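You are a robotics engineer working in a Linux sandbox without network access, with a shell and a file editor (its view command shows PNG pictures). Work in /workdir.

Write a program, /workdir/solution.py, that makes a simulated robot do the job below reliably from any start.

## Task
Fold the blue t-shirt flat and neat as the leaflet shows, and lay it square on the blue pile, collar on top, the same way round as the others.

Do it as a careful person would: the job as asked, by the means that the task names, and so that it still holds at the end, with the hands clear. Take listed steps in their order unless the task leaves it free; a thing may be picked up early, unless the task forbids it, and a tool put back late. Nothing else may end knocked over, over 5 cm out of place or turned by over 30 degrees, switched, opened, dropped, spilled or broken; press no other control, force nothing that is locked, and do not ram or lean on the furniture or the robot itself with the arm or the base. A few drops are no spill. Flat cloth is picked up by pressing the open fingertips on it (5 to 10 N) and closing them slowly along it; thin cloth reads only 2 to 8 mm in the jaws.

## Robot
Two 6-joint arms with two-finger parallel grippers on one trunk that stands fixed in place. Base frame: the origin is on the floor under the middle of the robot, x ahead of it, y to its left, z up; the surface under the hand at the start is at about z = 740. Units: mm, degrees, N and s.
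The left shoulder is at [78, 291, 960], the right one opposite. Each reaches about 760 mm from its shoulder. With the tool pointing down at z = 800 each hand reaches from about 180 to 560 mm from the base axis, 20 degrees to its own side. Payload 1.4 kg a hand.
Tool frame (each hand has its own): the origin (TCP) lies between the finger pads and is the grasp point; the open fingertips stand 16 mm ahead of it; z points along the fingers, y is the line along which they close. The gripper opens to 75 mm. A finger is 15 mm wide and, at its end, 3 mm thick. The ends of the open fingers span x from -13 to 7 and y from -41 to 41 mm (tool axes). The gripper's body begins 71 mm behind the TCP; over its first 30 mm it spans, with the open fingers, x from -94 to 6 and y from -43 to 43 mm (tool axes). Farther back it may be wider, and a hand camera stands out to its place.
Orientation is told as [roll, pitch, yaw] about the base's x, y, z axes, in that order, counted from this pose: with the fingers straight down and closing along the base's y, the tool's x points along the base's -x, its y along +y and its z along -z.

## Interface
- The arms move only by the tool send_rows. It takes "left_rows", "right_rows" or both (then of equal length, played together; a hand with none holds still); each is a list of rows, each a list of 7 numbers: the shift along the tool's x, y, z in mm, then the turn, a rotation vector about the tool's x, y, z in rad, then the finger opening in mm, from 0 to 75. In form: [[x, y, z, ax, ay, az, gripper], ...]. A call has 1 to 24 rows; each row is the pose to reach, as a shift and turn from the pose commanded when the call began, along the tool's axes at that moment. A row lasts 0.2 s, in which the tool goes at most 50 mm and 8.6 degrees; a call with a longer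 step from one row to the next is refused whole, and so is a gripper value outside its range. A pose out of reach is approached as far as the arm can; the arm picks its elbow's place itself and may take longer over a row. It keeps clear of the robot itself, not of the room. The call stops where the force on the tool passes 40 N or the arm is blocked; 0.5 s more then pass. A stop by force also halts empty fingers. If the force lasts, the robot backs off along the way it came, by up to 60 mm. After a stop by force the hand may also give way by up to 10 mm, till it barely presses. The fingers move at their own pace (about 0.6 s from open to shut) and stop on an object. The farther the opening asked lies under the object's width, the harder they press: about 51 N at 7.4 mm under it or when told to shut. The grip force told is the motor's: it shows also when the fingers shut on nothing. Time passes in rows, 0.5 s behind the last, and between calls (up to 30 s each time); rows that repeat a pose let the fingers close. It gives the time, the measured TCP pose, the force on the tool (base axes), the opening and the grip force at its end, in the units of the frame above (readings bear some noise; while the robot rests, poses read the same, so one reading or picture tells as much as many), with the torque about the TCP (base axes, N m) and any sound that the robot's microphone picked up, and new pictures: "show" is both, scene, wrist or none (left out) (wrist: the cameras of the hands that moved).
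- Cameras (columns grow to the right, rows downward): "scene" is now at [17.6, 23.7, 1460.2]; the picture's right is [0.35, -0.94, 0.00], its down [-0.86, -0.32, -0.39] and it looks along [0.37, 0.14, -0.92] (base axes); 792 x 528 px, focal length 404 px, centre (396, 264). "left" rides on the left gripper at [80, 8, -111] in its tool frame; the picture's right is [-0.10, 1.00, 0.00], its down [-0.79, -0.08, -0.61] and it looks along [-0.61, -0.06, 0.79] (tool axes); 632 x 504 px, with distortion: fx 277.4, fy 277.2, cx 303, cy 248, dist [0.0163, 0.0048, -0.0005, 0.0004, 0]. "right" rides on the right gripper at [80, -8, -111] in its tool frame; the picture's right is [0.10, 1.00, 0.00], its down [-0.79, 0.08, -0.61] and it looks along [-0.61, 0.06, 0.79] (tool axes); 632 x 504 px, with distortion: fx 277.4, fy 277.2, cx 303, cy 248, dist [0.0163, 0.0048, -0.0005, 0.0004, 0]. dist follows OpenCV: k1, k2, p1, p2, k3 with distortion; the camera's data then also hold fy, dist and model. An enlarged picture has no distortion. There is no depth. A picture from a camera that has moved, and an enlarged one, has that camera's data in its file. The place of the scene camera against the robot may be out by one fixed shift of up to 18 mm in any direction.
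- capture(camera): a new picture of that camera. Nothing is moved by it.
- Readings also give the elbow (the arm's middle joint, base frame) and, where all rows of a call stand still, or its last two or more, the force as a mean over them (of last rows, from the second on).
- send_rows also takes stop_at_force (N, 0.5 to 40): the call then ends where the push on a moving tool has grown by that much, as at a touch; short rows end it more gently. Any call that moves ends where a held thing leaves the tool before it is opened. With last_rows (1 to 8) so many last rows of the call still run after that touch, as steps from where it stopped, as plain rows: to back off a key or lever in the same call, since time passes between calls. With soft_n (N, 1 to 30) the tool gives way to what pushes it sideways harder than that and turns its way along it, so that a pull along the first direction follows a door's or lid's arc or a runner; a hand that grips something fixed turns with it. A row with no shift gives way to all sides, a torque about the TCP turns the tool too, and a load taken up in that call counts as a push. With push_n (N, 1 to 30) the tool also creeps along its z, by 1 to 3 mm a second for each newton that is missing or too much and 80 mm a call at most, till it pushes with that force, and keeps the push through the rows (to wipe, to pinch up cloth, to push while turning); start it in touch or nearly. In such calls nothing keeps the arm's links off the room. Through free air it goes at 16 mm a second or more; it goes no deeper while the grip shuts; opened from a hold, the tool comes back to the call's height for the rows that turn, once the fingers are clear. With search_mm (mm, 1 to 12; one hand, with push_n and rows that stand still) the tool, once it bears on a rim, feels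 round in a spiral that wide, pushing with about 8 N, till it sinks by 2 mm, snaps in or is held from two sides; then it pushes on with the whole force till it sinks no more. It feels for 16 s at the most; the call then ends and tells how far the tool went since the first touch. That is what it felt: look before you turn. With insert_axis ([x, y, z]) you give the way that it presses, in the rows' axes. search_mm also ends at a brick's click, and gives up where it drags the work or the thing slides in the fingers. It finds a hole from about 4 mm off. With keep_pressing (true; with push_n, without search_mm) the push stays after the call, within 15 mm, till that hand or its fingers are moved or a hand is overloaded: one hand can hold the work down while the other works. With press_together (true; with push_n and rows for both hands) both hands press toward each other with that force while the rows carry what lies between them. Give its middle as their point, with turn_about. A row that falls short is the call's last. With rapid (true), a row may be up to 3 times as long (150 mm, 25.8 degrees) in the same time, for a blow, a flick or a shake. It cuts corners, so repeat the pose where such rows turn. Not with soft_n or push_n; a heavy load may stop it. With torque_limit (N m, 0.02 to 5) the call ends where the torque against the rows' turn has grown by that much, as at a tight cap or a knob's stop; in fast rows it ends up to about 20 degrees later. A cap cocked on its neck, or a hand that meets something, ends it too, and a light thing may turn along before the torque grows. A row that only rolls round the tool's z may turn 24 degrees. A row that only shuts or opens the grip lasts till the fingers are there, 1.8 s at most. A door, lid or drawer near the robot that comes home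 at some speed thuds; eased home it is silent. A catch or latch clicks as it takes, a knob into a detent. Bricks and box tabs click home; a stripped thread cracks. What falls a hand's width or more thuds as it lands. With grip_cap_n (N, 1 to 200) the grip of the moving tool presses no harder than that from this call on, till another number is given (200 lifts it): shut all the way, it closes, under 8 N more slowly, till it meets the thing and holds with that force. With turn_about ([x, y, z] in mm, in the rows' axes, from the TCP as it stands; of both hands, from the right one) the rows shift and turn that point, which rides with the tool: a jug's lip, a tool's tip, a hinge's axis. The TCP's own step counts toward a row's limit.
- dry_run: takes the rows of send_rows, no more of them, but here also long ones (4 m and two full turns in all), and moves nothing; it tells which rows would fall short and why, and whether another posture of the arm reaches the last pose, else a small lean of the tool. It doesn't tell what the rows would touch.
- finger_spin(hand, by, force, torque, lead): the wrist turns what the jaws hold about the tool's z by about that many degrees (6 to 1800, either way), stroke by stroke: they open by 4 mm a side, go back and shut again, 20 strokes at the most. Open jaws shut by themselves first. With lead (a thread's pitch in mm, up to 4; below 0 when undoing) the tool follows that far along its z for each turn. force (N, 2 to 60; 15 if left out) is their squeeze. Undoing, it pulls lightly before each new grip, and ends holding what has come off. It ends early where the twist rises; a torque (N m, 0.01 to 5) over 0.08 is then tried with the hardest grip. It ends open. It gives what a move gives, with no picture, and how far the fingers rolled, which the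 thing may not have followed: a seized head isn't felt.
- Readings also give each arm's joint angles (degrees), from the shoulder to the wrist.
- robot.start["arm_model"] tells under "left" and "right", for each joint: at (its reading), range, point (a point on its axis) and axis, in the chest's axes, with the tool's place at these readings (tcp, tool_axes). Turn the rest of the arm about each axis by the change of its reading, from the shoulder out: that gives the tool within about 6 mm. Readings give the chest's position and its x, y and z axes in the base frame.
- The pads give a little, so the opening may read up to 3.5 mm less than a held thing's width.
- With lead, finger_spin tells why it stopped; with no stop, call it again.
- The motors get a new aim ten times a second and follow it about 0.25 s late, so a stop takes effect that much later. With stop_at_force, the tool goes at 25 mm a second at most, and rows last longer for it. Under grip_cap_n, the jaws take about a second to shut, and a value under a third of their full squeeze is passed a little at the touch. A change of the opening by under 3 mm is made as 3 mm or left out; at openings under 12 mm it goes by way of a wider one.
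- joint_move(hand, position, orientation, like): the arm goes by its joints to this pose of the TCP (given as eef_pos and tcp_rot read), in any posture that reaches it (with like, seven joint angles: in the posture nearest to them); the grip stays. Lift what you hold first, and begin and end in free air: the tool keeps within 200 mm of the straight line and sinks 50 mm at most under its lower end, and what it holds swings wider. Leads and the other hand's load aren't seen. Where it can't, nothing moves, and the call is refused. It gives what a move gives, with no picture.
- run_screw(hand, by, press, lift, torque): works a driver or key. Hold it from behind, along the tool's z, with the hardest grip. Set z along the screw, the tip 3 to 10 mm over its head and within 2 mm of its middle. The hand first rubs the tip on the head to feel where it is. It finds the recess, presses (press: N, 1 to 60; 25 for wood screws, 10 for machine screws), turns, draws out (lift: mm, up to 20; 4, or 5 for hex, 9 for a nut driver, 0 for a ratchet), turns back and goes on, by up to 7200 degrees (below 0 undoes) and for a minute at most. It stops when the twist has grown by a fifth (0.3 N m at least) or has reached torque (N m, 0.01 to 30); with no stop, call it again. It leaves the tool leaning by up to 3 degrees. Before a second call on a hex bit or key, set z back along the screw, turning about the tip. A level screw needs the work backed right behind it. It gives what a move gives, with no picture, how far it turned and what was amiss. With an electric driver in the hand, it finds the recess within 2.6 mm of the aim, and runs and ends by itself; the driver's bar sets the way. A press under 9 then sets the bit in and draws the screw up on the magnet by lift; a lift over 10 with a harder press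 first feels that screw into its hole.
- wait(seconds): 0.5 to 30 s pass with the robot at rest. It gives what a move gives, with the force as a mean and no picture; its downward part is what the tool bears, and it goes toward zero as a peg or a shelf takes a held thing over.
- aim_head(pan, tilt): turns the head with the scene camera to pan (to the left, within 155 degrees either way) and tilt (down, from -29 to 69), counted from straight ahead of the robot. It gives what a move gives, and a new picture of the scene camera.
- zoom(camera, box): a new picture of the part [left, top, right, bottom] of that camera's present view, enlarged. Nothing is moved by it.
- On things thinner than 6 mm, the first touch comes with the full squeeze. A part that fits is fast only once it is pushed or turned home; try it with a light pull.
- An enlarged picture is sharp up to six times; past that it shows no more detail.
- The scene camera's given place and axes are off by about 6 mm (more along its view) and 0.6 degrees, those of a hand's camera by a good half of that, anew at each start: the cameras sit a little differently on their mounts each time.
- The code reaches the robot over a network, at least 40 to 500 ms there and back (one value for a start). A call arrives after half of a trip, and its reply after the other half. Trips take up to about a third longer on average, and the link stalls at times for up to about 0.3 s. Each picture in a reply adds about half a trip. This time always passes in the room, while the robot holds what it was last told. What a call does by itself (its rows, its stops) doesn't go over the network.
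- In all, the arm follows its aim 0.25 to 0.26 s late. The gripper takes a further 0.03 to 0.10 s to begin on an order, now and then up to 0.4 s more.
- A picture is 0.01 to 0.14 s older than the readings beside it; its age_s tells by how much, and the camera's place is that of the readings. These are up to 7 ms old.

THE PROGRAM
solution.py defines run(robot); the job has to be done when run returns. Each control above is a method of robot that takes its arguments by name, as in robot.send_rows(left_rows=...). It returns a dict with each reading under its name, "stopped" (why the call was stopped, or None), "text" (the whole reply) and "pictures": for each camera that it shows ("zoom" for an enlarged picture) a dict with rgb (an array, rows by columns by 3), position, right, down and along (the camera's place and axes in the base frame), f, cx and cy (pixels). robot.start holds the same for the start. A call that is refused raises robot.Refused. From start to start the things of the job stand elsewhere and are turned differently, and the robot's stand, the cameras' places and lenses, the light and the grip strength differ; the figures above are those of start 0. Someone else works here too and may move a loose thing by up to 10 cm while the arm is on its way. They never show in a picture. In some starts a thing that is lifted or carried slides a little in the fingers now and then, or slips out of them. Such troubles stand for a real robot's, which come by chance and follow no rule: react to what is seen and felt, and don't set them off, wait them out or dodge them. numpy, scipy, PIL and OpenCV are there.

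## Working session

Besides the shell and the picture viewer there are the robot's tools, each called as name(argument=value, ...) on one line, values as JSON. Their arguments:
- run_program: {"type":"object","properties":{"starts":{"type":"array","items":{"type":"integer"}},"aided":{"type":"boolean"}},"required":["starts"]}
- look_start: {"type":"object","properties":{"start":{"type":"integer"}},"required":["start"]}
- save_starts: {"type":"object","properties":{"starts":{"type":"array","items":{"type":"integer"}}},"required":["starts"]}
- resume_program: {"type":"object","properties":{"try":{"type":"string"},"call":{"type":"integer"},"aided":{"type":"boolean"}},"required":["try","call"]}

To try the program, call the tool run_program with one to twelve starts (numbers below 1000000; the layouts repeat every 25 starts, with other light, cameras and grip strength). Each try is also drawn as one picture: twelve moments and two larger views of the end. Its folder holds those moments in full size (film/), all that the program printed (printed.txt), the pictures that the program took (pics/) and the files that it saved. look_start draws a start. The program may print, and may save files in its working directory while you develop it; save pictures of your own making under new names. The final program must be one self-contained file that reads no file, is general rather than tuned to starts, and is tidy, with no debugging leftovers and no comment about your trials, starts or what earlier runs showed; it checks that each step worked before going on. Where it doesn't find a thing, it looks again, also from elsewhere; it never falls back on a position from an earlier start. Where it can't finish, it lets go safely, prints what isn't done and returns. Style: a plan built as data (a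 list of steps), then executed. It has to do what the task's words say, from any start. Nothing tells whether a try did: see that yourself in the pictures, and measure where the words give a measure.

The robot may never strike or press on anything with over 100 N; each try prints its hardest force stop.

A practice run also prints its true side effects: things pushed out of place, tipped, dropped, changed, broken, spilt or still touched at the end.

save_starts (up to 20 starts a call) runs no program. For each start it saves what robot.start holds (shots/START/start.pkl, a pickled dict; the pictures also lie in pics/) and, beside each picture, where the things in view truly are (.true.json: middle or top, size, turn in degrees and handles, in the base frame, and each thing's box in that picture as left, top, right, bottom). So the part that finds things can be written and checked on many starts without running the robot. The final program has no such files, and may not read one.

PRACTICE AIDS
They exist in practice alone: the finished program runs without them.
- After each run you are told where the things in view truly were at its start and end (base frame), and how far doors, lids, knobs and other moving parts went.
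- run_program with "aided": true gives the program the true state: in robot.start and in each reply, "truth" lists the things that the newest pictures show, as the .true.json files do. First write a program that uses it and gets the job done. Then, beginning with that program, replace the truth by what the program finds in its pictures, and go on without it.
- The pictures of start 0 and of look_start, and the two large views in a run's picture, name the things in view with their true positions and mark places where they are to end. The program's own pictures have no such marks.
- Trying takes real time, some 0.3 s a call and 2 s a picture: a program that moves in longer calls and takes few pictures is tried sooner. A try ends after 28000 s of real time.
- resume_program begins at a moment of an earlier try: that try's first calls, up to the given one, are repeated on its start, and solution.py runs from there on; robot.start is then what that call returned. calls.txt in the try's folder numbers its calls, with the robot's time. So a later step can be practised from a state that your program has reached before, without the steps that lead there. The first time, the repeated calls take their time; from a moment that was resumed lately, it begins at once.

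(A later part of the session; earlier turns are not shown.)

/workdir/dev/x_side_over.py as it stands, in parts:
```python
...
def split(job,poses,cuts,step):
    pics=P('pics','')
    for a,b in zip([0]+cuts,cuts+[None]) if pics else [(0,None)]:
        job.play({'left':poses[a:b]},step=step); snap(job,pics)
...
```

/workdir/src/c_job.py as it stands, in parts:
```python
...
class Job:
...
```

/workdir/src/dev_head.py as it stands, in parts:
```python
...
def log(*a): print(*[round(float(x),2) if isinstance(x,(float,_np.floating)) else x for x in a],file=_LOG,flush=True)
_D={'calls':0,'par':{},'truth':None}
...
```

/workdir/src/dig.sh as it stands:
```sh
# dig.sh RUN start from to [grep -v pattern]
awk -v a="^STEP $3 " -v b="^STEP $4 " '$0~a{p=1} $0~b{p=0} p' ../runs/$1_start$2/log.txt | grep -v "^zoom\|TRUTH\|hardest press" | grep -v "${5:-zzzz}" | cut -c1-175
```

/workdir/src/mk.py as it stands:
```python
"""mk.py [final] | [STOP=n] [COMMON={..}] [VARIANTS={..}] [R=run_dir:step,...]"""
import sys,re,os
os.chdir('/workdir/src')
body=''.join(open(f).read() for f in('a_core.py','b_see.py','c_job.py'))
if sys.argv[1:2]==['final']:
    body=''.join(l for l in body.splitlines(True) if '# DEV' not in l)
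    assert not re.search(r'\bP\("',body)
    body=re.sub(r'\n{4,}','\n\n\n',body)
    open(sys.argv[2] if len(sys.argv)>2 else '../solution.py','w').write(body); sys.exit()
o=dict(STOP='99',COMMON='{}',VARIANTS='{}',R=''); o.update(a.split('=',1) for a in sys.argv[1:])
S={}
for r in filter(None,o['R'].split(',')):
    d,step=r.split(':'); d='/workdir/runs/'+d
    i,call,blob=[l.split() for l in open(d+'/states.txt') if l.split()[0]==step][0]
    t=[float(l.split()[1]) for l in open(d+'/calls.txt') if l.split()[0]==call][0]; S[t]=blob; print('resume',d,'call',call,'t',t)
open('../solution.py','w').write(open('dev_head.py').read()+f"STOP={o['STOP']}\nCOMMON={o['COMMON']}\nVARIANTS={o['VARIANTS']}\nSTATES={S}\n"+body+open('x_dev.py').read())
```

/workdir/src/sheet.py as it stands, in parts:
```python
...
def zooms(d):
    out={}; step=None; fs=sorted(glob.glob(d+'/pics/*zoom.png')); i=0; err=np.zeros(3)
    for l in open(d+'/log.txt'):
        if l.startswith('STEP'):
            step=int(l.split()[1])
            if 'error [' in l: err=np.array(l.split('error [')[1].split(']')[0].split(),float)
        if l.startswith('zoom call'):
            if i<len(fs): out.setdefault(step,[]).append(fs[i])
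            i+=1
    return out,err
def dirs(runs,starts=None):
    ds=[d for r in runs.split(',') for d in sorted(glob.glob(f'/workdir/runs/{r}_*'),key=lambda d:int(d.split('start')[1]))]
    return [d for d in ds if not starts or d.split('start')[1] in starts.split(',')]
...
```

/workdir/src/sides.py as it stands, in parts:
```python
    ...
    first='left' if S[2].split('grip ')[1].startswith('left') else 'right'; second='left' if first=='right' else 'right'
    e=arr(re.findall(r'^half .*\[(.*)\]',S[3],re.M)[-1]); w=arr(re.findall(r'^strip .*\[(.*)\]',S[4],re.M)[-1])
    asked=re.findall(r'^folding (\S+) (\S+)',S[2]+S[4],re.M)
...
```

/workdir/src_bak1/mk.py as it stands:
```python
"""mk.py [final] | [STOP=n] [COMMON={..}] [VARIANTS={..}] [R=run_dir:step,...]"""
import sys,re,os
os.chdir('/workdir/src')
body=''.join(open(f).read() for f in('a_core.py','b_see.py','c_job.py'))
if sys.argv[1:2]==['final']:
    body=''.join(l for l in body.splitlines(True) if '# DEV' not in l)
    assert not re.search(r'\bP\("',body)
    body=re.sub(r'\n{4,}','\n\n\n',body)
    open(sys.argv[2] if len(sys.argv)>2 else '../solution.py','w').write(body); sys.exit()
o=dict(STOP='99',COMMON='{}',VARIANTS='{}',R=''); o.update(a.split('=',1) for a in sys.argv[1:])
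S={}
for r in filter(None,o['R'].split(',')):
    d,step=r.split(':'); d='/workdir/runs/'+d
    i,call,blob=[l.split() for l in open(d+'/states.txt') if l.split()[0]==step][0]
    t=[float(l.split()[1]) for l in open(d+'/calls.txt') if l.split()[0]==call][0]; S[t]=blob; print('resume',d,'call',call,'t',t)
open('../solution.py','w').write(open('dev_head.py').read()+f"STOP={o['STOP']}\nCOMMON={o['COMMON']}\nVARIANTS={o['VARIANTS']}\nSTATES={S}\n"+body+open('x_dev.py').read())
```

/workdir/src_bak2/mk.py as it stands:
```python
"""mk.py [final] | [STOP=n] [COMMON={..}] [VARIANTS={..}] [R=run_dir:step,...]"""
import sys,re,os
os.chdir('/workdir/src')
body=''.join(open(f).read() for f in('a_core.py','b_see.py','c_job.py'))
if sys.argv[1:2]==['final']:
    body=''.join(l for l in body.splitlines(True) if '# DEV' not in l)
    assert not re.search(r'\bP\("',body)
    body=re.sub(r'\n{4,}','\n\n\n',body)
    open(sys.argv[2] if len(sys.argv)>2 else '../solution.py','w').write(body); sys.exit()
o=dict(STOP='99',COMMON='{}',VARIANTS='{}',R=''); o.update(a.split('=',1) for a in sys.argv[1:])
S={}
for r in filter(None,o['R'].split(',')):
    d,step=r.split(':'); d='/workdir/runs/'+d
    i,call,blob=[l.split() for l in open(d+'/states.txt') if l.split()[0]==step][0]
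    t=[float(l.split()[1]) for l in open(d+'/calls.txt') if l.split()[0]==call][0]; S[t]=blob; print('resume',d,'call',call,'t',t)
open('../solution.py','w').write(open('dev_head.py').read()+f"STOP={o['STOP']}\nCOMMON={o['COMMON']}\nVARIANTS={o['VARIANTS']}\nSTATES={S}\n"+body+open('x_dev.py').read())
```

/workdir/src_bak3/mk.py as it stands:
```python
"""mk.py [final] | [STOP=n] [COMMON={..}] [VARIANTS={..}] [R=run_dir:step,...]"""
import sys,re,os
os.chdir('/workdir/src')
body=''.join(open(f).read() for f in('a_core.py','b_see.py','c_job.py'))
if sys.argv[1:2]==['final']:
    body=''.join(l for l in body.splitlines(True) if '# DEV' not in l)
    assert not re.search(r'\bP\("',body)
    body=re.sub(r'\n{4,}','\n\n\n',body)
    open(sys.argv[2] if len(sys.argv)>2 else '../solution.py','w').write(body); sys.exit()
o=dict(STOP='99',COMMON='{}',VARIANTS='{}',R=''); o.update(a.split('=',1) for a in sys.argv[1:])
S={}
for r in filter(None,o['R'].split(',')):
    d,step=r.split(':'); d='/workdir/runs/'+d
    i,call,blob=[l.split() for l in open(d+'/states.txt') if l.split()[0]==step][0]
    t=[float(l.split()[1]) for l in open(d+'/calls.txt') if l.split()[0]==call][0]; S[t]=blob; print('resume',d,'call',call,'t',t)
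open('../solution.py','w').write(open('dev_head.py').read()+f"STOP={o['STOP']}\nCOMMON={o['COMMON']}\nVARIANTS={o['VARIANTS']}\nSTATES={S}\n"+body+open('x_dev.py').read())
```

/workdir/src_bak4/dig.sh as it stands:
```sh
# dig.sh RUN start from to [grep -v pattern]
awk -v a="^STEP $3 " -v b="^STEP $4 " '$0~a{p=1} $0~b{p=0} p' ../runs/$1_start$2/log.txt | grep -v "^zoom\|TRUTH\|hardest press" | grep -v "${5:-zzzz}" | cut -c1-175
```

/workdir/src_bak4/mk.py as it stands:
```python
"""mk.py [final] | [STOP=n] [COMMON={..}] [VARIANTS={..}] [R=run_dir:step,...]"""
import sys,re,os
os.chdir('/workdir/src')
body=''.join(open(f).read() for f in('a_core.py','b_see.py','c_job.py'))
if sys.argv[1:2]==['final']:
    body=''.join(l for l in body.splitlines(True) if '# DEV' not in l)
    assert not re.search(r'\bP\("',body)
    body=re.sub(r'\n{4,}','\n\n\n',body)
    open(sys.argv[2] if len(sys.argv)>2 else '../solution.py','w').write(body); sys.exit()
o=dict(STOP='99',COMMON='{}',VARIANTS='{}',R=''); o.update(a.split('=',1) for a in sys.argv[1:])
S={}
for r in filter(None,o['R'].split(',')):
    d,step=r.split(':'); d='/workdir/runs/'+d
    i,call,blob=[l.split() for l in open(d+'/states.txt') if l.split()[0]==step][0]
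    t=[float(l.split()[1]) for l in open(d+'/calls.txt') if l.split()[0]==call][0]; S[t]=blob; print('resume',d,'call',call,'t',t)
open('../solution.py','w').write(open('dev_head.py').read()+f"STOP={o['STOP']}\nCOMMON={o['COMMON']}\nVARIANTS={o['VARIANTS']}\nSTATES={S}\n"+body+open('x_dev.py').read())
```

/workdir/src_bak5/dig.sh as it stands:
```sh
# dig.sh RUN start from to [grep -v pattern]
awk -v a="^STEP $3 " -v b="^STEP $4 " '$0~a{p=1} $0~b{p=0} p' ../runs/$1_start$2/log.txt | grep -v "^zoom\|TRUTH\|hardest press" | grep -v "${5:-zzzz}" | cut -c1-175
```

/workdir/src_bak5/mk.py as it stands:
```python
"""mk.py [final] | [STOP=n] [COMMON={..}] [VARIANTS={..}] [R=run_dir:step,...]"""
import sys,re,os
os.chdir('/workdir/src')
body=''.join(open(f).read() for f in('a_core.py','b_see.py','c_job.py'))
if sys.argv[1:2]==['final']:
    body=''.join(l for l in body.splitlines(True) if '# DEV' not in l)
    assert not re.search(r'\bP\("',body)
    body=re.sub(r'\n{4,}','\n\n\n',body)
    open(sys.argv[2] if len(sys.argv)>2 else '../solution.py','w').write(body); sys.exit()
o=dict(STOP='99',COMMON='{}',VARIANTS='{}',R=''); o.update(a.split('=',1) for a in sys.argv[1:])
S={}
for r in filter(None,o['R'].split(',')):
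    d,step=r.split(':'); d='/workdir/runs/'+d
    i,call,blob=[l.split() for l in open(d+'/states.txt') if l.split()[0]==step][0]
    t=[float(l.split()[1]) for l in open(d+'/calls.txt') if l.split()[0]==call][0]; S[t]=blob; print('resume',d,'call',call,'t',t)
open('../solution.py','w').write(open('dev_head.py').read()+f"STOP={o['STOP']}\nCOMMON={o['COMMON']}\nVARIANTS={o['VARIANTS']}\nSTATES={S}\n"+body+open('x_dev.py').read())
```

View /workdir/pics/m.png

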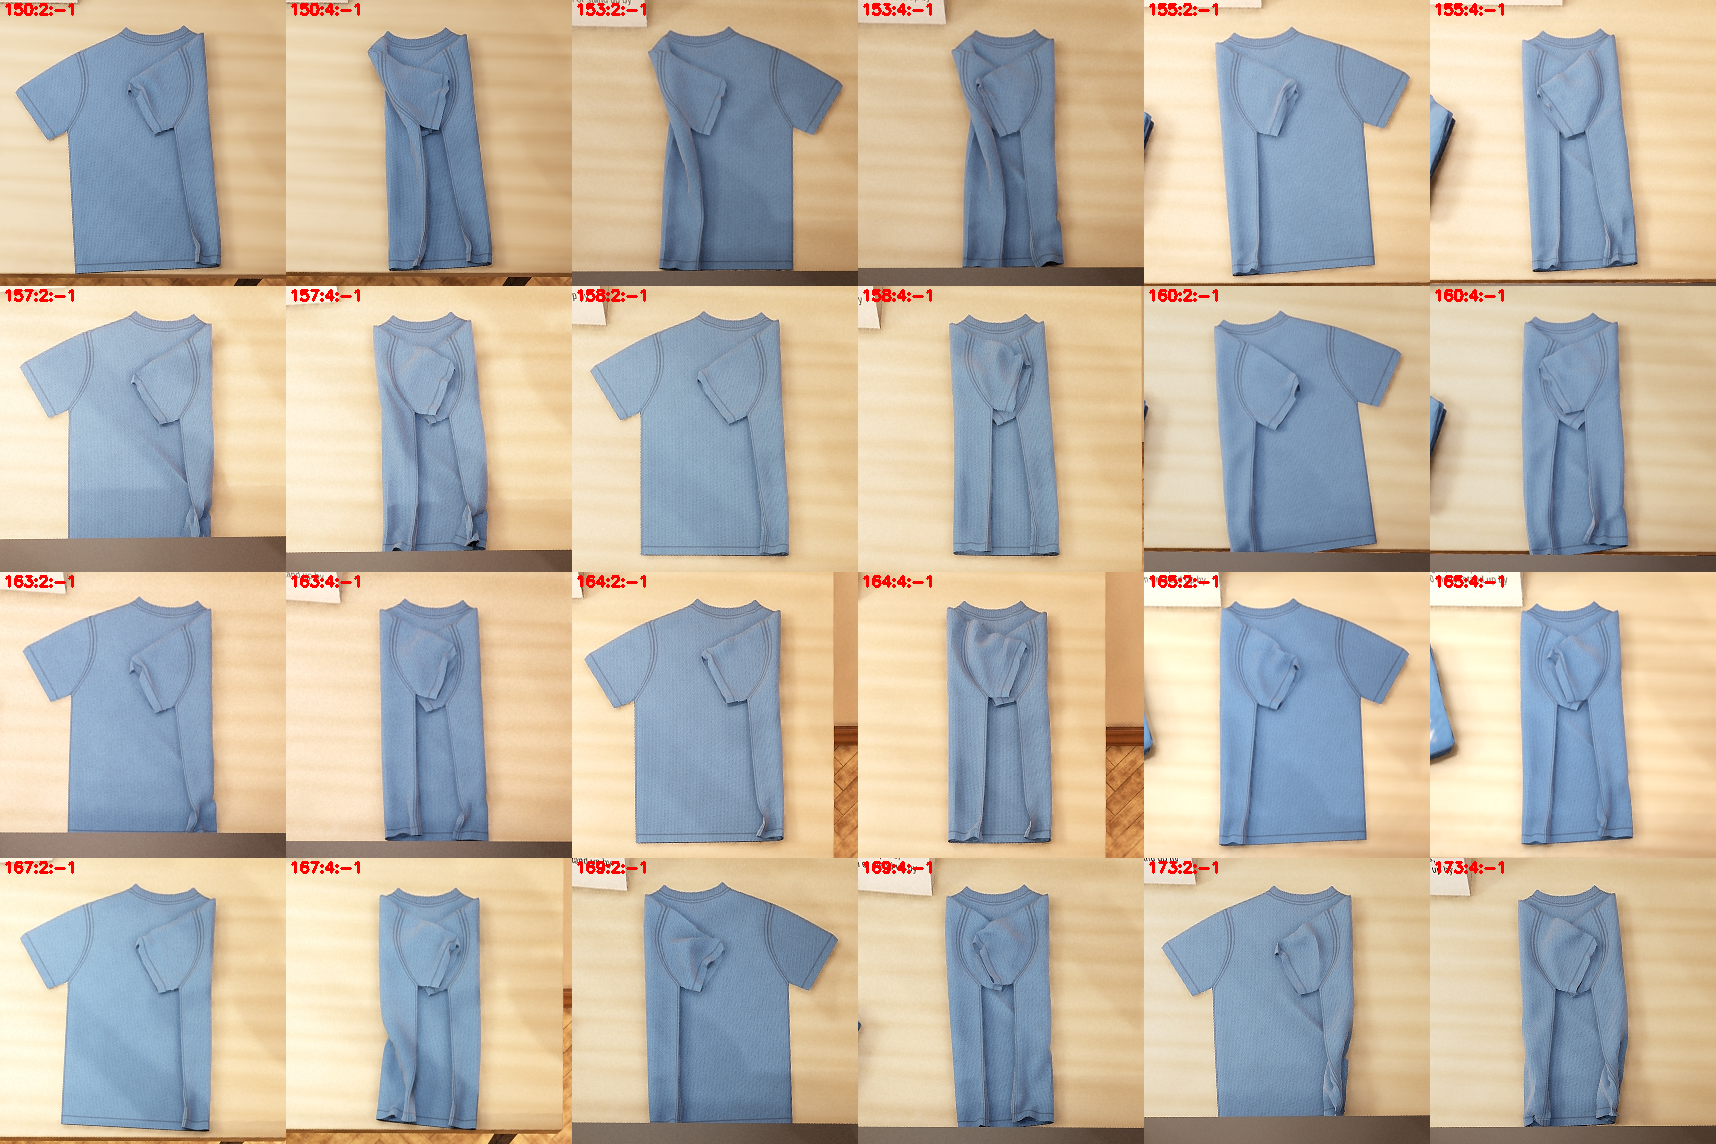

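```bash
cd /workdir/src; cat ws2.py; ls ../runs/043_start167/pics | grep png | tr '\n' ' '; bash dig.sh 043 167 4 5 | cut -c1-150 | head -70
```

```text
"""ws2.py RUN start:i,j;start:k [raw] -- hand-camera pictures of sightings (by index) with the outline as guessed (white) and matched (green)"""
import sys,pickle
from lib import *
ims=[]
for part in sys.argv[2].split(';'):
    st,idx=part.split(':'); S=pickle.load(open(f'/workdir/runs/{sys.argv[1]}_start{st}/sights.pkl','rb'))
    for k in map(int,idx.split(',')):
        hand,point,outline,height,pic,mounts=S[k]
        cam=camera(pic); cam['cx'],cam['cy']=mounts[hand]+(cam['cx'],cam['cy'])
        pts=outline[np.linalg.norm(outline-point,axis=1)<105]
        v=View(cam,height); off,sc=v.match_edge(pts); im=v.rgb.copy()
        for sp,c in((0,(255,255,255)),(off,(0,255,0))):
            for p in pts+sp: cv2.circle(im,tuple(map(int,v.index(p)[::-1])),1,c,-1)
        cv2.circle(im,tuple(map(int,v.index(point)[::-1])),3,(255,0,0),-1)
        i,j=v.index(point); im=np.pad(im,((150,150),(150,150),(0,0)))[i+25:i+275,j+25:j+275][::-1,::-1].copy()
        cv2.putText(im,f"{st}:{k} {hand[0]} {off[:2]} {sc:.2f} z{cam['position'][2]-740:.0f}",(2,12),0,.42,(255,255,0)); ims.append(im)
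        if len(sys.argv)>3: ims.append(cv2.resize(pic['rgb'],(250,250)))
cols=min(6,len(ims))
while len(ims)%cols: ims.append(ims[0]*0)
cv2.imwrite('/workdir/pics/m.png',np.vstack([np.hstack(ims[i:i+cols]) for i in range(0,len(ims),cols)])[:,:,::-1])
000_left.png 000_right.png 000_scene.png 002_scene.png 003_zoom.png 006_zoom.png 007_zoom.png 009_left.png 018_right.png 035_zoom.png 037_zoom.png 040_right.png 047_right.png 057_right.png 065_left.png 081_zoom.png 082_zoom.png 085_left.png 085_right.png 101_zoom.png 108_zoom.png 120_zoom.png 121_zoom.png 123_zoom.png 134_zoom.png 136_left.png 136_right.png 150_zoom.png 156_zoom.png 157_zoom.png 158_zoom.png 160_zoom.png 174_zoom.png STEP 4 fold the second side and sleeve in call 29 t 51.6
grip left [599.8 196.1 740. ] off 0.0 yaw -2.71 tilt 20.0 gap None room 19
grip right [285.8 117.9 740. ] off -20.0 yaw -22.71 tilt 0.0 gap 51 room -2
grip left [599.8 196.1 740. ] off 0.0 yaw -2.71 tilt 25.0 gap 65 room 19
  t=57.3 l aim [600.6 211.1 794. ] err [-1.1  0.6 -0.6] ori [-1. 25. -3.] F [-1.2, 0.7, 0.3] gap 74.9
  t=57.3 r aim [292.4 133.6 794. ] err [0.7 1.5 0. ] ori [-23.  -0.  -3.] F [0.4, 1.3, -0.2] gap 74.9
  t=58.6 r aim [292.4 133.6 762. ] err [0.  0.8 0.7] ori [-23.  -0.  -3.] F [0.5, 0.5, 0.9] gap 74.9
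sighted right [ 0. 11.  0.] 0.76 h 3
  t=60.0 r aim [292.4 144.6 749.7] err [ 0.6 -0.1  0.5] ori [-23.  -0.  -3.] F [0.2, 0.1, 0.3] gap 33.5
  t=60.9 r aim [292.4 144.6 746.3] err [ 0.6 -0.4  2. ] ori [-23.  -0.  -3.] F [-0.8, -2.1, 1.6] gap 33.5
  t=61.8 r aim [292.4 144.6 743. ] err [0.2 0.  4.4] ori [-23.  -0.  -3.] F [0.1, -0.9, 7.2] gap 33.5
sighted right [-2. 11.  0.] 0.72 h 7.53
  t=64.4 r aim [285.8 128.9 742.1] err [3.5 9.7 4.6] ori [-23.  -0.  -1.] F [1.2, 2.3, 6.7] gap 0.4
MISSED ['right']
  t=65.5 r aim [285.8 128.9 768.1] err [-1.1 -0.2 -1.4] ori [-23.  -0.  -3.] F [0.2, 0.9, -0.9] gap 25.2
  t=66.6 r aim [292.4 133.6 762. ] err [0.5 0.8 1.1] ori [-23.  -0.  -7.] F [0.0, 0.5, -0.7] gap 74.9
sighted right [-2.  9.  0.] 0.73 h 3
  t=68.0 r aim [290.4 142.6 750.9] err [ 0.1 -0.7  0.6] ori [-23.   0.  -7.] F [-0.1, 0.3, 0.1] gap 33.5
  t=68.9 r aim [290.4 142.6 747.5] err [ 0.9 -0.6  1.8] ori [-23.   0.  -7.] F [-0.9, -1.7, 0.9] gap 33.5
  t=69.9 r aim [290.4 142.6 744.2] err [0.9 0.1 5.2] ori [-23.   0.  -6.] F [1.9, 1.0, 5.8] gap 33.5
  t=70.9 r aim [290.4 142.6 742.6] err [0.3 0.1 5.8] ori [-23.  -0.  -7.] F [0.3, -1.4, 6.1] gap 33.5
  t=71.8 r aim [290.4 142.6 740.9] err [0.2 0.4 7.3] ori [-23.  -0.  -6.] F [0.9, -0.1, 8.9] gap 33.5
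sighted right [-3. 10.  0.] 0.74 h 7.13
  t=74.4 r aim [283.8 126.9 738.8] err [ 2.6 11.2  7.3] ori [-23.  -1.  -4.] F [2.7, 2.9, 8.8] gap 0.0
MISSED ['right']
  t=75.5 r aim [283.8 126.9 764.8] err [-1.3 -1.  -0.8] ori [-23.  -0.  -7.] F [0.4, 0.6, 0.1] gap 24.8
  t=76.6 r aim [292.4 133.6 764.6] err [-0.3 -1.  -0.7] ori [-23.   0.   0.] F [0.0, -0.2, -0.9] gap 74.9
sighted right [-3.  9.  0.] 0.71 h 3
  t=78.0 r aim [289.4 142.6 748.8] err [ 0.6 -0.3  1.7] ori [-23.   0.   0.] F [-1.1, -0.3, -0.2] gap 34.6
  t=78.9 r aim [289.4 142.6 745.5] err [-0.1 -0.6  1.7] ori [-23.   0.   0.] F [-0.7, -3.0, 2.4] gap 34.6
  t=79.8 r aim [289.4 142.6 742.2] err [ 0.  -0.6  4.3] ori [-23.   0.   0.] F [0.5, -0.3, 5.2] gap 34.6
  t=80.7 r aim [289.4 142.6 738.8] err [-0.2 -0.7  7.2] ori [-23.  -0.   0.] F [1.6, -0.5, 9.5] gap 34.6
  t=81.6 r aim [289.4 142.6 737.2] err [-0.4 -0.7  8.6] ori [-23.  -0.   0.] F [1.6, -0.6, 11.9] gap 34.2
sighted right [-4. 10.  0.] 0.72 h 6.8
  t=84.1 r aim [282.8 126.9 737.2] err [2.1 9.4 8.6] ori [-23.  -1.   2.] F [1.3, 1.7, 11.2] gap 3.2
  t=85.2 l aim [600.6 211.1 764.9] err [0.  0.3 0.6] ori [-1. 25. -3.] F [-0.4, 0.0, 0.9] gap 74.9
sighted left [-11.  11.   0.] 0.72 h 3
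  t=86.7 l aim [589.6 222.1 752.5] err [0.5 0.6 0.8] ori [-1. 25. -3.] F [0.9, 0.0, 1.0] gap 30.2
  t=87.6 l aim [589.6 222.1 749. ] err [-0.2  0.5  0.2] ori [-1. 25. -3.] F [-1.6, -0.2, 1.4] gap 30.2
  t=88.5 l aim [589.6 222.1 745.5] err [0.1 0.1 1.6] ori [-1. 25. -3.] F [-1.3, -0.6, 3.0] gap 30.2
  t=89.4 l aim [589.6 222.1 742. ] err [1.2 0.3 4. ] ori [-1. 25. -3.] F [-2.3, -0.3, 5.0] gap 30.2
  t=90.3 l aim [589.6 222.1 740.3] err [ 1.6 -0.6  5.3] ori [-1. 25. -3.] F [-3.8, 0.5, 7.2] gap 30.2
sighted left [-11.  11.   0.] 0.72 h 2.82
  t=92.8 l aim [588.8 207.1 739.5] err [5.1 2.  6.6] ori [-2. 26. -3.] F [-2.2, 1.3, 7.8] gap 2.5
folding 92.7 89.3
course left [-15. -15.   0.] room 15
course right [30.  0.  0.] room 3
course left [-15. -15.   0.] room 3
  t=98.6 l aim [583.2 -18.2 823.9] err [-1.6  0.9 -0.7] ori [  5.  36. -16.] F [1.4, -1.5, -1.0] gap 2.5
  t=98.6 r aim [281.5  61.8 781.8] err [ 0.3 -1.2 -1.2] ori [-21.  -8.  21.] F [0.8, 1.3, -0.1] gap 2.9
  t=100.9 l aim [581.4 -57.2 759.8] err [1.2 0.3 1.9] ori [  9.  40. -22.] F [-2.2, 1.9, 2.2] gap 2.5
  t=100.9 r aim [280.9  49.  760.8] err [ 1.5 -0.1  0.6] ori [-20. -11.  28.] F [0.6, -0.4, 0.5] gap 2.9
  t=102.6 l aim [580.2 -82.1 763.3] err [ 1.  -0.1  0.9] ori [  9.  39. -22.] F [-2.4, 2.0, 0.6] gap 24.5
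  t=102.6 r aim [279.9  29.  766.3] err [ 0.5 -0.7 -1.2] ori [-20. -11.  28.] F [1.8, 0.2, -0.6] gap 23.8
course left [0. 0. 0.] room 46
course right [0. 0. 0.] room 3
course left [0. 0. 0.] room 3
  t=104.1 l aim [580.2 -82.1 818.3] err [-0.5  0.1 -2.4] ori [  9.  39. -22.] F [0.3, 0.2, -0.5] gap 24.5
  t=104.1 r aim [279.9  29.  821.3] err [ 0.2 -0.7 -1.3] ori [-20. -11.  28.] F [0.2, -0.7, -0.3] gap 23.8
  t=109.1 l aim [130. 520. 965.] err [ 1.2 -0.3  0. ] ori [60.  0.  0.] F [0.4, 0.4, 0.3] gap 24.5
  t=109.1 r aim [ 130. -520.  965.] err [-0.3 -1.2 -3.4] ori [-60.  -0.   0.] F [0.2, -0.4, -1.6] gap 23.8
half Spot((238.6,-21.5),-0.0) 0.68 [94.5 91.5 86.5 78.5 89.5 92.5 93.5 93.5 93.5]
strip Spot((249.1,-23.3),0.4) length 422.09 off 4.67 0.91 [182. 181. 179. 178. 176. 168. 177. 180. 181. 182. 181. 182. 182. 182. 181.]
```

```bash
cd /workdir/src; cat > sd.py <<'E'
import sys,re
from sheet import *
arr=lambda s:np.array(s.split(),float); rows=[]
for r in sys.argv[1].split(','):
 for d in dirs(r):
    L=open(d+'/log.txt').read(); S={int(s.split()[0]):s for s in L.split('STEP ')[1:]}
    for k in (2,4):
        if k not in S: continue
        s=S[k].split('AGAIN')[0]; e=re.findall(r'^half .*\[(.*)\]',s,re.M)
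        if not e or 'RETRY' in s: continue
        e=arr(e[0]); G=re.findall(r'^grip (\w+) \[(.*?)\] off (\S+) yaw (\S+) tilt (\S+)',s,re.M); far,near=G[2][0],G[1][0]
        body=s.split('course')[0]; last=lambda h:re.findall(r' %s aim \[(.*?)\] err \[(.*?)\].*gap (\S+)'%h[0],body)[-1]
        sg=lambda h:arr(re.findall(r'sighted %s \[(.*?)\]'%h,s)[-1])[:2].astype(int).tolist()
        C=re.findall(r'^course (\w+) \[(.*?)\]',s,re.M)[-6:-3]; c={h:arr(x).astype(int).tolist() for h,x in C}
        sag=(np.interp(np.arange(9),[0,8],[e[0],e[-1]])-e).max()
        rows.append((far,sag,f"{far[0]}{k//2} {d[-12:].replace('_start','/')} sag {sag:3.0f} e {e[[0,2,4,6,8]].astype(int).tolist()} near y{arr(G[1][1])[1]:.0f} off {float(G[1][2]):.0f} t{float(G[1][4]):.0f} s{sg(near)} err {arr(last(near)[1])[:2].round().astype(int).tolist()} g{last(near)[2]} c{c.get(near)} | far t{float(G[2][4]):.0f} s{sg(far)} err {arr(last(far)[1])[:2].round().astype(int).tolist()} g{last(far)[2]} c{c.get(far)} {'M'*s.count('MISSED')}".replace(', ',',')))
for x in sorted(rows): print(x[2])
E
python3 sd.py 040,041,043
```

```text
l1 043/160 sag   0 e [99,96,91,86,78] near y-20 off -15 t-15 s[-10,1] err [-3,5] g3.3 c[15,-15,0] | far t10 s[-20,3] err [1,5] g3.0 c[-15,0,0] M
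l1 043/165 sag   0 e [96,94,91,88,84] near y80 off 0 t-10 s[-13,21] err [-4,4] g3.4 c[0,0,-30] | far t15 s[1,1] err [1,4] g2.3 c[0,-15,0] 
l2 040/122 sag   0 e [84,87,88,89,89] near y141 off -10 t15 s[10,-2] err [2,10] g2.9 c[30,0,-30] | far t20 s[10,-2] err [3,3] g2.4 c[0,-15,0] 
l2 043/163 sag   0 e [99,98,96,93,90] near y137 off -15 t-15 s[5,-3] err [-2,10] g3.6 c[0,-15,0] | far t5 s[2,10] err [-1,4] g2.4 c[-15,-15,0] 
l2 041/148 sag   0 e [92,89,88,82,77] near y141 off -20 t-15 s[-1,1] err [-3,12] g2.0 c[0,-15,0] | far t5 s[1,-4] err [-1,5] g3.1 c[-15,-15,0] MM
l1 043/169 sag   0 e [93,95,94,95,95] near y85 off 0 t-15 s[-11,14] err [-6,4] g3.2 c[0,0,-15] | far t5 s[-7,1] err [-2,6] g2.4 c[-15,-15,0] 
l1 041/129 sag   0 e [99,101,102,103,104] near y-11 off 0 t-10 s[1,11] err [-2,7] g4.2 c[15,0,-30] | far t15 s[9,0] err [0,4] g2.6 c[0,-15,0] 
l2 041/142 sag   1 e [87,87,84,83,81] near y106 off -15 t-5 s[-5,11] err [-1,12] g2.0 c[15,0,0] | far t20 s[4,0] err [3,3] g2.7 c[-15,-15,0] MM
l1 040/103 sag   1 e [89,90,90,88,89] near y122 off 0 t-15 s[-3,-10] err [-2,9] g2.4 c[0,-15,0] | far t5 s[4,18] err [0,5] g2.9 c[-15,-15,0] 
l2 043/164 sag   1 e [96,94,92,92,90] near y118 off 0 t-5 s[0,18] err [5,9] g3.8 c[30,0,-15] | far t25 s[7,-6] err [7,4] g2.4 c[-30,-15,0] 
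l1 043/155 sag   1 e [92,92,91,90,91] near y51 off 0 t-10 s[1,7] err [-4,9] g4.2 c[30,0,-30] | far t10 s[2,7] err [-1,4] g3.4 c[0,-15,0] 
l2 041/137 sag   1 e [103,102,102,102,101] near y116 off 0 t-5 s[1,11] err [7,9] g3.3 c[0,-15,-15] | far t25 s[6,1] err [6,3] g2.0 c[-30,-15,0] 
l2 041/133 sag   2 e [107,104,101,100,98] near y115 off 0 t-10 s[18,4] err [6,8] g2.8 c[15,-15,-15] | far t25 s[3,5] err [6,3] g2.2 c[-30,-15,0] 
l2 040/108 sag   2 e [115,108,103,99,95] near y144 off 5 t-25 s[24,1] err [6,7] g3.5 c[45,-15,-60] | far t25 s[8,2] err [4,6] g2.7 c[-15,-15,0] 
l2 041/127 sag   3 e [118,113,107,103,102] near y136 off -20 t-20 s[-3,12] err [-2,9] g2.2 c[15,-15,-15] | far t15 s[10,-2] err [0,4] g2.5 c[-15,0,0] 
l2 040/112 sag   4 e [114,105,100,95,92] near y136 off 0 t-25 s[0,10] err [9,9] g3.1 c[30,0,0] | far t25 s[4,2] err [6,2] g2.2 c[-15,-15,0] 
l2 043/173 sag   4 e [114,105,102,98,94] near y126 off -20 t-15 s[4,5] err [-2,11] g1.8 c[0,-15,0] | far t0 s[-5,8] err [-1,4] g3.5 c[-15,-15,0] 
l1 040/115 sag   4 e [81,76,75,70,72] near y76 off 0 t-10 s[-12,24] err [-4,5] g1.9 c[15,0,0] | far t10 s[10,3] err [0,4] g2.2 c[-15,-15,0] 
l2 041/149 sag   4 e [92,93,93,96,102] near y117 off -5 t-10 s[-2,11] err [-3,7] g3.2 c[15,-15,-15] | far t10 s[6,-1] err [0,2] g3.6 c[-15,-15,0] 
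l1 041/140 sag   4 e [100,93,89,87,85] near y77 off 0 t-10 s[-12,25] err [-3,2] g3.8 c[0,0,0] | far t10 s[9,-4] err [0,3] g2.9 c[-15,-15,0] 
l2 043/158 sag   4 e [103,95,89,85,83] near y118 off 0 t-20 s[18,2] err [8,7] g3.9 c[-15,-15,0] | far t25 s[5,4] err [6,2] g2.7 c[-30,-15,0] 
l2 040/117 sag   5 e [110,105,104,104,105] near y147 off 5 t0 s[4,15] err [3,8] g3.9 c[45,0,-15] | far t30 s[8,7] err [9,2] g2.5 c[-15,0,0] 
l1 041/144 sag   5 e [97,91,88,82,84] near y82 off -20 t-20 s[-4,21] err [-4,13] g2.6 c[15,-15,0] | far t15 s[9,2] err [1,3] g2.6 c[-15,0,0] MM
l2 043/157 sag   7 e [105,99,94,91,92] near y132 off -15 t-15 s[2,10] err [-1,10] g1.5 c[0,-15,0] | far t0 s[-6,9] err [-2,4] g2.2 c[-15,-15,0] 
l1 040/104 sag   7 e [94,89,85,82,86] near y-15 off 0 t-10 s[3,15] err [0,0] g5.7 c[0,-15,0] | far t10 s[20,-1] err [0,0] g3.0 c[-15,-15,0] 
l2 040/113 sag  10 e [96,91,85,85,84] near y146 off -10 t-15 s[24,-1] err [-2,8] g2.3 c[30,-15,-30] | far t5 s[4,5] err [0,5] g2.9 c[0,-15,-15] 
l1 041/145 sag  11 e [100,98,93,89,100] near y76 off -10 t-15 s[-3,0] err [-2,9] g2.1 c[30,-15,0] | far t5 s[2,3] err [-3,4] g2.6 c[0,-15,0] M
l2 041/132 sag  13 e [103,102,100,92,97] near y141 off -15 t-15 s[-5,5] err [-2,11] g4.8 c[0,0,0] | far t0 s[1,1] err [-2,3] g2.9 c[-15,-15,0] MM
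l2 040/107 sag  13 e [108,100,94,86,96] near y146 off -10 t-15 s[0,7] err [-3,9] g2.5 c[15,-15,0] | far t0 s[4,6] err [-3,4] g2.5 c[-15,-15,0] M
l2 043/150 sag  15 e [95,89,83,75,82] near y125 off -5 t10 s[0,3] err [3,10] g4.0 c[30,0,-45] | far t20 s[-2,8] err [3,4] g2.3 c[0,-15,0] M
l2 043/167 sag  16 e [94,86,89,93,93] near y118 off -20 t0 s[-4,10] err [2,9] g3.2 c[30,0,0] | far t25 s[-11,11] err [5,2] g2.5 c[-15,-15,0] MM
l1 040/120 sag  16 e [82,82,81,74,93] near y70 off -20 t-20 s[0,7] err [-1,8] g4.0 c[45,-15,-15] | far t15 s[8,4] err [-1,3] g2.9 c[-15,0,0] 
l2 040/102 sag  21 e [76,74,67,73,92] near y132 off -5 t-15 s[13,15] err [-12,-25] g3.4 c[0,0,-15] | far t0 s[13,4] err [-3,5] g1.9 c[-15,-15,0] 
l1 040/119 sag  22 e [100,94,86,72,92] near y86 off -5 t-15 s[14,14] err [-4,5] g2.2 c[15,0,0] | far t0 s[1,-2] err [-3,4] g2.6 c[-15,-15,15] 
l1 043/153 sag  23 e [74,70,64,64,89] near y124 off -5 t-10 s[28,-15] err [1,9] g3.0 c[30,-15,-30] | far t5 s[-4,18] err [0,3] g2.6 c[0,-15,0] 
l1 041/128 sag  28 e [75,69,63,76,102] near y121 off -5 t-10 s[13,-16] err [1,9] g2.3 c[30,-15,-30] | far t5 s[-1,18] err [-1,4] g2.3 c[0,-15,0] 
r1 043/157 sag   0 e [95,94,98,92,90] near y-75 off 20 t-25 s[-10,-6] err [-4,-7] g2.6 c[-30,-30,-15] | far t20 s[-20,-11] err [4,-1] g2.0 c[30,0,15] 
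r1 043/173 sag   0 e [70,75,89,89,90] near y-84 off 20 t-20 s[0,2] err [-2,-10] g2.5 c[-15,-30,-15] | far t15 s[-7,-8] err [2,-4] g3.5 c[15,0,0] 
r2 040/103 sag   0 e [96,97,93,88,81] near y-133 off 5 t-15 s[9,0] err [-4,-8] g4.1 c[-15,-15,0] | far t0 s[6,4] err [-1,-4] g2.6 c[15,-15,0] 
r1 041/127 sag   2 e [96,97,98,99,100] near y-123 off 5 t-15 s[-14,-12] err [-4,-6] g4.2 c[-15,0,0] | far t5 s[-4,-9] err [-1,-6] g2.2 c[0,-15,0] 
r1 041/148 sag   2 e [108,109,109,108,110] near y-83 off 0 t-15 s[0,2] err [-2,-9] g5.1 c[-15,-15,15] | far t5 s[-8,-14] err [-1,-4] g3.4 c[0,-15,0] 
r2 040/120 sag   2 e [92,84,78,74,66] near y-149 off 10 t-15 s[-5,-6] err [-5,-2] g2.4 c[-15,0,0] | far t0 s[1,1] err [-1,-4] g2.2 c[15,-15,0] M
r1 041/133 sag   2 e [109,107,105,102,102] near y-82 off 0 t5 s[-7,3] err [1,-13] g2.8 c[0,0,0] | far t30 s[1,-12] err [6,-1] g2.2 c[30,0,0] M
r2 043/155 sag   2 e [102,96,94,88,85] near y-127 off 15 t-10 s[0,-7] err [0,-8] g3.1 c[-15,-15,0] | far t15 s[-2,-2] err [-2,-4] g2.4 c[15,-15,0] 
r1 040/108 sag   2 e [107,101,97,94,92] near y-86 off 0 t0 s[-8,7] err [-1,-7] g2.7 c[-15,0,15] | far t25 s[0,-11] err [7,-2] g2.3 c[15,-15,0] M
r1 043/150 sag   2 e [99,97,94,92,93] near y-97 off 5 t-5 s[-8,0] err [1,-8] g3.2 c[-30,0,0] | far t25 s[-3,-6] err [6,-1] g2.9 c[0,-15,0] M
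r1 040/113 sag   3 e [95,90,88,87,85] near y-113 off 20 t-20 s[-7,-5] err [-2,-9] g2.0 c[-30,-15,0] | far t15 s[-1,-3] err [2,-4] g3.2 c[15,0,0] 
r1 043/158 sag   3 e [102,98,93,88,87] near y-82 off 0 t5 s[-6,7] err [2,-11] g2.7 c[-15,0,0] | far t30 s[-2,-11] err [6,0] g2.0 c[30,0,0] M
r1 043/167 sag   3 e [102,99,96,94,94] near y-69 off 0 t-5 s[-4,-8] err [0,-8] g4.3 c[-15,0,0] | far t20 s[0,-6] err [2,-2] g2.2 c[0,-15,0] 
r1 041/132 sag   3 e [105,105,108,106,110] near y-77 off 15 t-15 s[-17,-5] err [-2,-9] g1.9 c[-15,-15,-15] | far t5 s[-14,-12] err [-1,-4] g3.6 c[0,-15,0] 
r2 043/169 sag   3 e [90,89,94,95,99] near y-150 off 20 t-15 s[1,-3] err [-1,-11] g4.0 c[0,-15,0] | far t5 s[7,-8] err [-1,-3] g2.4 c[15,-15,0] 
r1 043/163 sag   4 e [104,97,91,88,84] near y-111 off 20 t-20 s[-8,-8] err [-2,-7] g3.3 c[-45,-15,0] | far t15 s[-13,-6] err [2,-4] g2.7 c[30,0,0] 
r1 040/117 sag   4 e [98,94,91,89,91] near y-69 off 0 t-5 s[-3,-8] err [0,-7] g5.3 c[0,0,0] | far t15 s[5,-3] err [1,-2] g2.8 c[15,-15,0] 
r1 041/142 sag   4 e [94,96,95,97,103] near y-67 off 0 t-5 s[-6,-10] err [-1,-6] g3.1 c[-15,0,0] | far t20 s[-2,-8] err [3,-2] g2.0 c[0,-15,0] 
r1 043/164 sag   4 e [102,101,97,96,99] near y-25 off 0 t5 s[-5,3] err [1,-10] g2.9 c[-30,0,0] | far t30 s[-2,-12] err [5,-1] g2.9 c[0,-15,0] M
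r2 041/140 sag   4 e [105,101,101,98,101] near y-134 off 20 t-10 s[-4,-12] err [1,-6] g3.2 c[0,0,0] | far t15 s[14,-10] err [0,-3] g2.3 c[30,0,0] 
r2 043/165 sag   4 e [110,104,97,93,92] near y-135 off 20 t-10 s[-3,-15] err [0,-8] g2.3 c[-15,-15,0] | far t15 s[10,-10] err [0,-3] g2.3 c[15,-15,0] 
r2 043/160 sag   4 e [99,94,93,87,85] near y-136 off 10 t-10 s[3,-2] err [1,-10] g2.6 c[-15,-15,0] | far t15 s[1,-6] err [2,-4] g3.7 c[0,-15,0] 
r1 041/137 sag   4 e [111,106,104,103,106] near y-31 off 0 t0 s[-1,-2] err [0,-12] g2.0 c[-30,0,15] | far t30 s[6,-4] err [6,-1] g2.0 c[0,-15,0] M
r1 041/149 sag   4 e [82,85,88,94,103] near y-7 off 0 t-10 s[-3,-12] err [-4,-6] g4.3 c[0,0,30] | far t10 s[11,-5] err [-1,-3] g2.5 c[0,-15,0] 
r2 041/144 sag   4 e [94,98,99,100,106] near y-129 off 10 t-15 s[5,-1] err [-1,-9] g3.7 c[0,0,0] | far t5 s[20,-4] err [-1,-3] g2.8 c[15,-15,0] 
r2 041/145 sag   4 e [109,106,99,96,97] near y-129 off 10 t-15 s[-5,-10] err [-3,-6] g2.1 c[-15,-15,0] | far t0 s[3,2] err [-2,-2] g2.3 c[15,-15,0] 
r2 040/119 sag   5 e [90,88,90,92,99] near y-170 off 20 t-20 s[2,-4] err [-1,-12] g2.9 c[0,-15,15] | far t15 s[15,-5] err [0,-2] g2.6 c[15,0,0] 
r1 040/122 sag   5 e [87,84,84,85,90] near y-87 off 0 t-10 s[4,5] err [-2,-8] g4.8 c[-15,-15,15] | far t15 s[7,-2] err [1,-3] g2.6 c[15,-15,0] 
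r1 040/102 sag   5 e [87,82,81,82,80] near y-123 off 20 t-20 s[-2,-9] err [-2,-8] g2.5 c[-30,-15,0] | far t15 s[5,-3] err [0,-4] g3.1 c[15,0,15] 
r2 041/129 sag   6 e [115,108,105,102,103] near y-137 off 20 t-10 s[-12,-20] err [-2,-5] g2.6 c[-15,-15,0] | far t5 s[5,4] err [-1,-4] g2.6 c[15,-15,0] 
r1 040/112 sag   6 e [104,99,93,93,94] near y-32 off 0 t5 s[-4,-2] err [0,-11] g2.5 c[-30,0,0] | far t30 s[5,-5] err [8,-2] g3.1 c[15,-15,0] M
r1 040/107 sag   6 e [101,95,92,91,95] near y-73 off 20 t-25 s[-8,-7] err [-2,-9] g2.2 c[-30,-30,-15] | far t20 s[0,-4] err [4,-2] g2.5 c[15,0,15] 
r2 041/128 sag   7 e [80,68,67,63,61] near y-125 off 5 t-10 s[8,6] err [-2,-10] g3.2 c[-30,-15,30] | far t5 s[3,4] err [0,-4] g3.0 c[15,-15,0] 
r2 043/153 sag   8 e [89,82,80,81,84] near y-128 off 10 t-15 s[8,6] err [-4,-8] g4.1 c[-15,-15,0] | far t0 s[-1,6] err [0,-3] g2.6 c[15,-15,0] 
```

```bash
cd /workdir/src; cat > x_dev.py <<'E'
_lay=Job.lay
def _l(s,*a,**k):
    _D['film']=4; _lay(s,*a,**k); _D['film']=None
Job.lay=_l
E
python3 mk.py STOP=2 "COMMON={'show':'both'}" R=043_start153:2
```

```text
resume /workdir/runs/043_start153 call 6 t 10.9
```

resume_program(try="043_start153", call=6, aided=true)

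```text
start 153: the program ran to its end; ended at 59 s after 28 calls; force stops 0; side effects: none; picture: runs/044_start153/film.png
truly, at the start (base frame, mm): blue t-shirt middle [428.0, 0.0, 742.0], its own corners (two of the hem, then the upper outer ends) [[197.0, -167.0, 742.0], [197.0, 166.0, 742.0], [543.0, 252.0, 743.0], [543.0, -252.0, 743.0]], the middle of its top edge [631.0, 0.0, 742.0], 100% lying open; folded blue t-shirt middle [373.0, 442.0, 771.0], turned -115.0 degrees; folded blue t-shirt middle [382.0, 446.0, 750.0], turned -117.0 degrees
truly, at the end (base frame, mm): blue t-shirt middle [422.0, -19.0, 745.0], its own corners (two of the hem, then the upper outer ends) [[192.0, -153.0, 742.0], [225.0, 85.0, 766.0], [536.0, -30.0, 753.0], [540.0, -238.0, 742.0]], the middle of its top edge [623.0, 16.0, 742.0], 77% lying open; red pillar candle middle [237.0, 620.0, 771.0], turned 90.0 degrees; candle socket middle [237.0, 705.0, 748.0], turned 90.0 degrees; folded blue t-shirt middle [373.0, 442.0, 771.0], turned -115.0 degrees; folded blue t-shirt middle [382.0, 446.0, 750.0], turned -117.0 degrees; top frame middle [352.0, 660.0, 746.0], turned -90.0 degrees; lantern base middle [357.0, 830.0, 752.0], turned -90.0 degrees; lantern roof middle [497.0, 660.0, 772.0], turned -90.0 degrees
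The shirt is folded and lies on the pile.
```

```bash
cd /workdir/src; ls ../runs/044_start153/pics | grep png | tr '\n' ' '; grep "^half\|^sighted\|^course" ../runs/044_start153/log.txt; cat > flm.py <<'E'
"""flm.py DIR cam [first last cols crop]"""
import sys,glob,cv2,numpy as np
d,cam=sys.argv[1:3]; fs=sorted(glob.glob(f'/workdir/runs/{d}/pics/*_{cam}.png'))[int(sys.argv[3]):int(sys.argv[4])]; cols=int(sys.argv[5]); crop=eval(sys.argv[6]); s=float(sys.argv[7])
ims=[]
for f in fs:
    im=cv2.imread(f)[crop[1]:crop[3],crop[0]:crop[2]]; im=cv2.resize(im,None,fx=s,fy=s,interpolation=cv2.INTER_CUBIC); im=(255*(im/255.)**.75).astype(np.uint8); cv2.putText(im,f.split('/')[-1][:3],(3,14),0,.5,(0,0,255),2); ims.append(im)
while len(ims)%cols: ims.append(ims[0]*0)
cv2.imwrite('/workdir/pics/m.png',np.vstack([np.hstack(ims[i:i+cols]) for i in range(0,len(ims),cols)]))
E
python3 flm.py 044_start153 scene 0 12 4 "(230,60,560,340)" 1.4
```

```text
008_zoom.png 010_right.png 018_left.png 028_left.png 028_right.png 028_scene.png 029_left.png 029_right.png 029_scene.png 030_left.png 030_right.png 030_scene.png 031_left.png 031_right.png 031_scene.png 032_left.png 032_right.png 032_scene.png 033_left.png 033_right.png 033_scene.png 034_left.png 034_right.png 034_scene.png 035_left.png 035_right.png 035_scene.png 036_left.png 036_right.png 036_scene.png 037_left.png 037_right.png 037_scene.png 038_left.png 038_right.png 038_scene.png 040_zoom.png sighted right [ 28. -15.   0.] 0.46 h 3
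sighted right [ 28. -15.   0.] 0.47 h 4.93
sighted left [-4. 18.  0.] 0.53 h 3
sighted left [-4. 19.  0.] 0.51 h -0.11
course left [0. 0. 0.] room 54
course right [0. 0. 0.] room 3
course left [0. 0. 0.] room 3
course left [-15. -15.   0.] room 49
course right [ 30. -15. -30.] room 5
course left [  0. -15.   0.] room 2
course left [  0. -15.   0.] room 52
course right [0. 0. 0.] room 10
course left [-15.   0.   0.] room 13
half Spot((187.5,4.5),-0.2) 0.6 [79.5 79.5 78.5 75.5 72.5 69.5 69.5 81.5 92.5]
```

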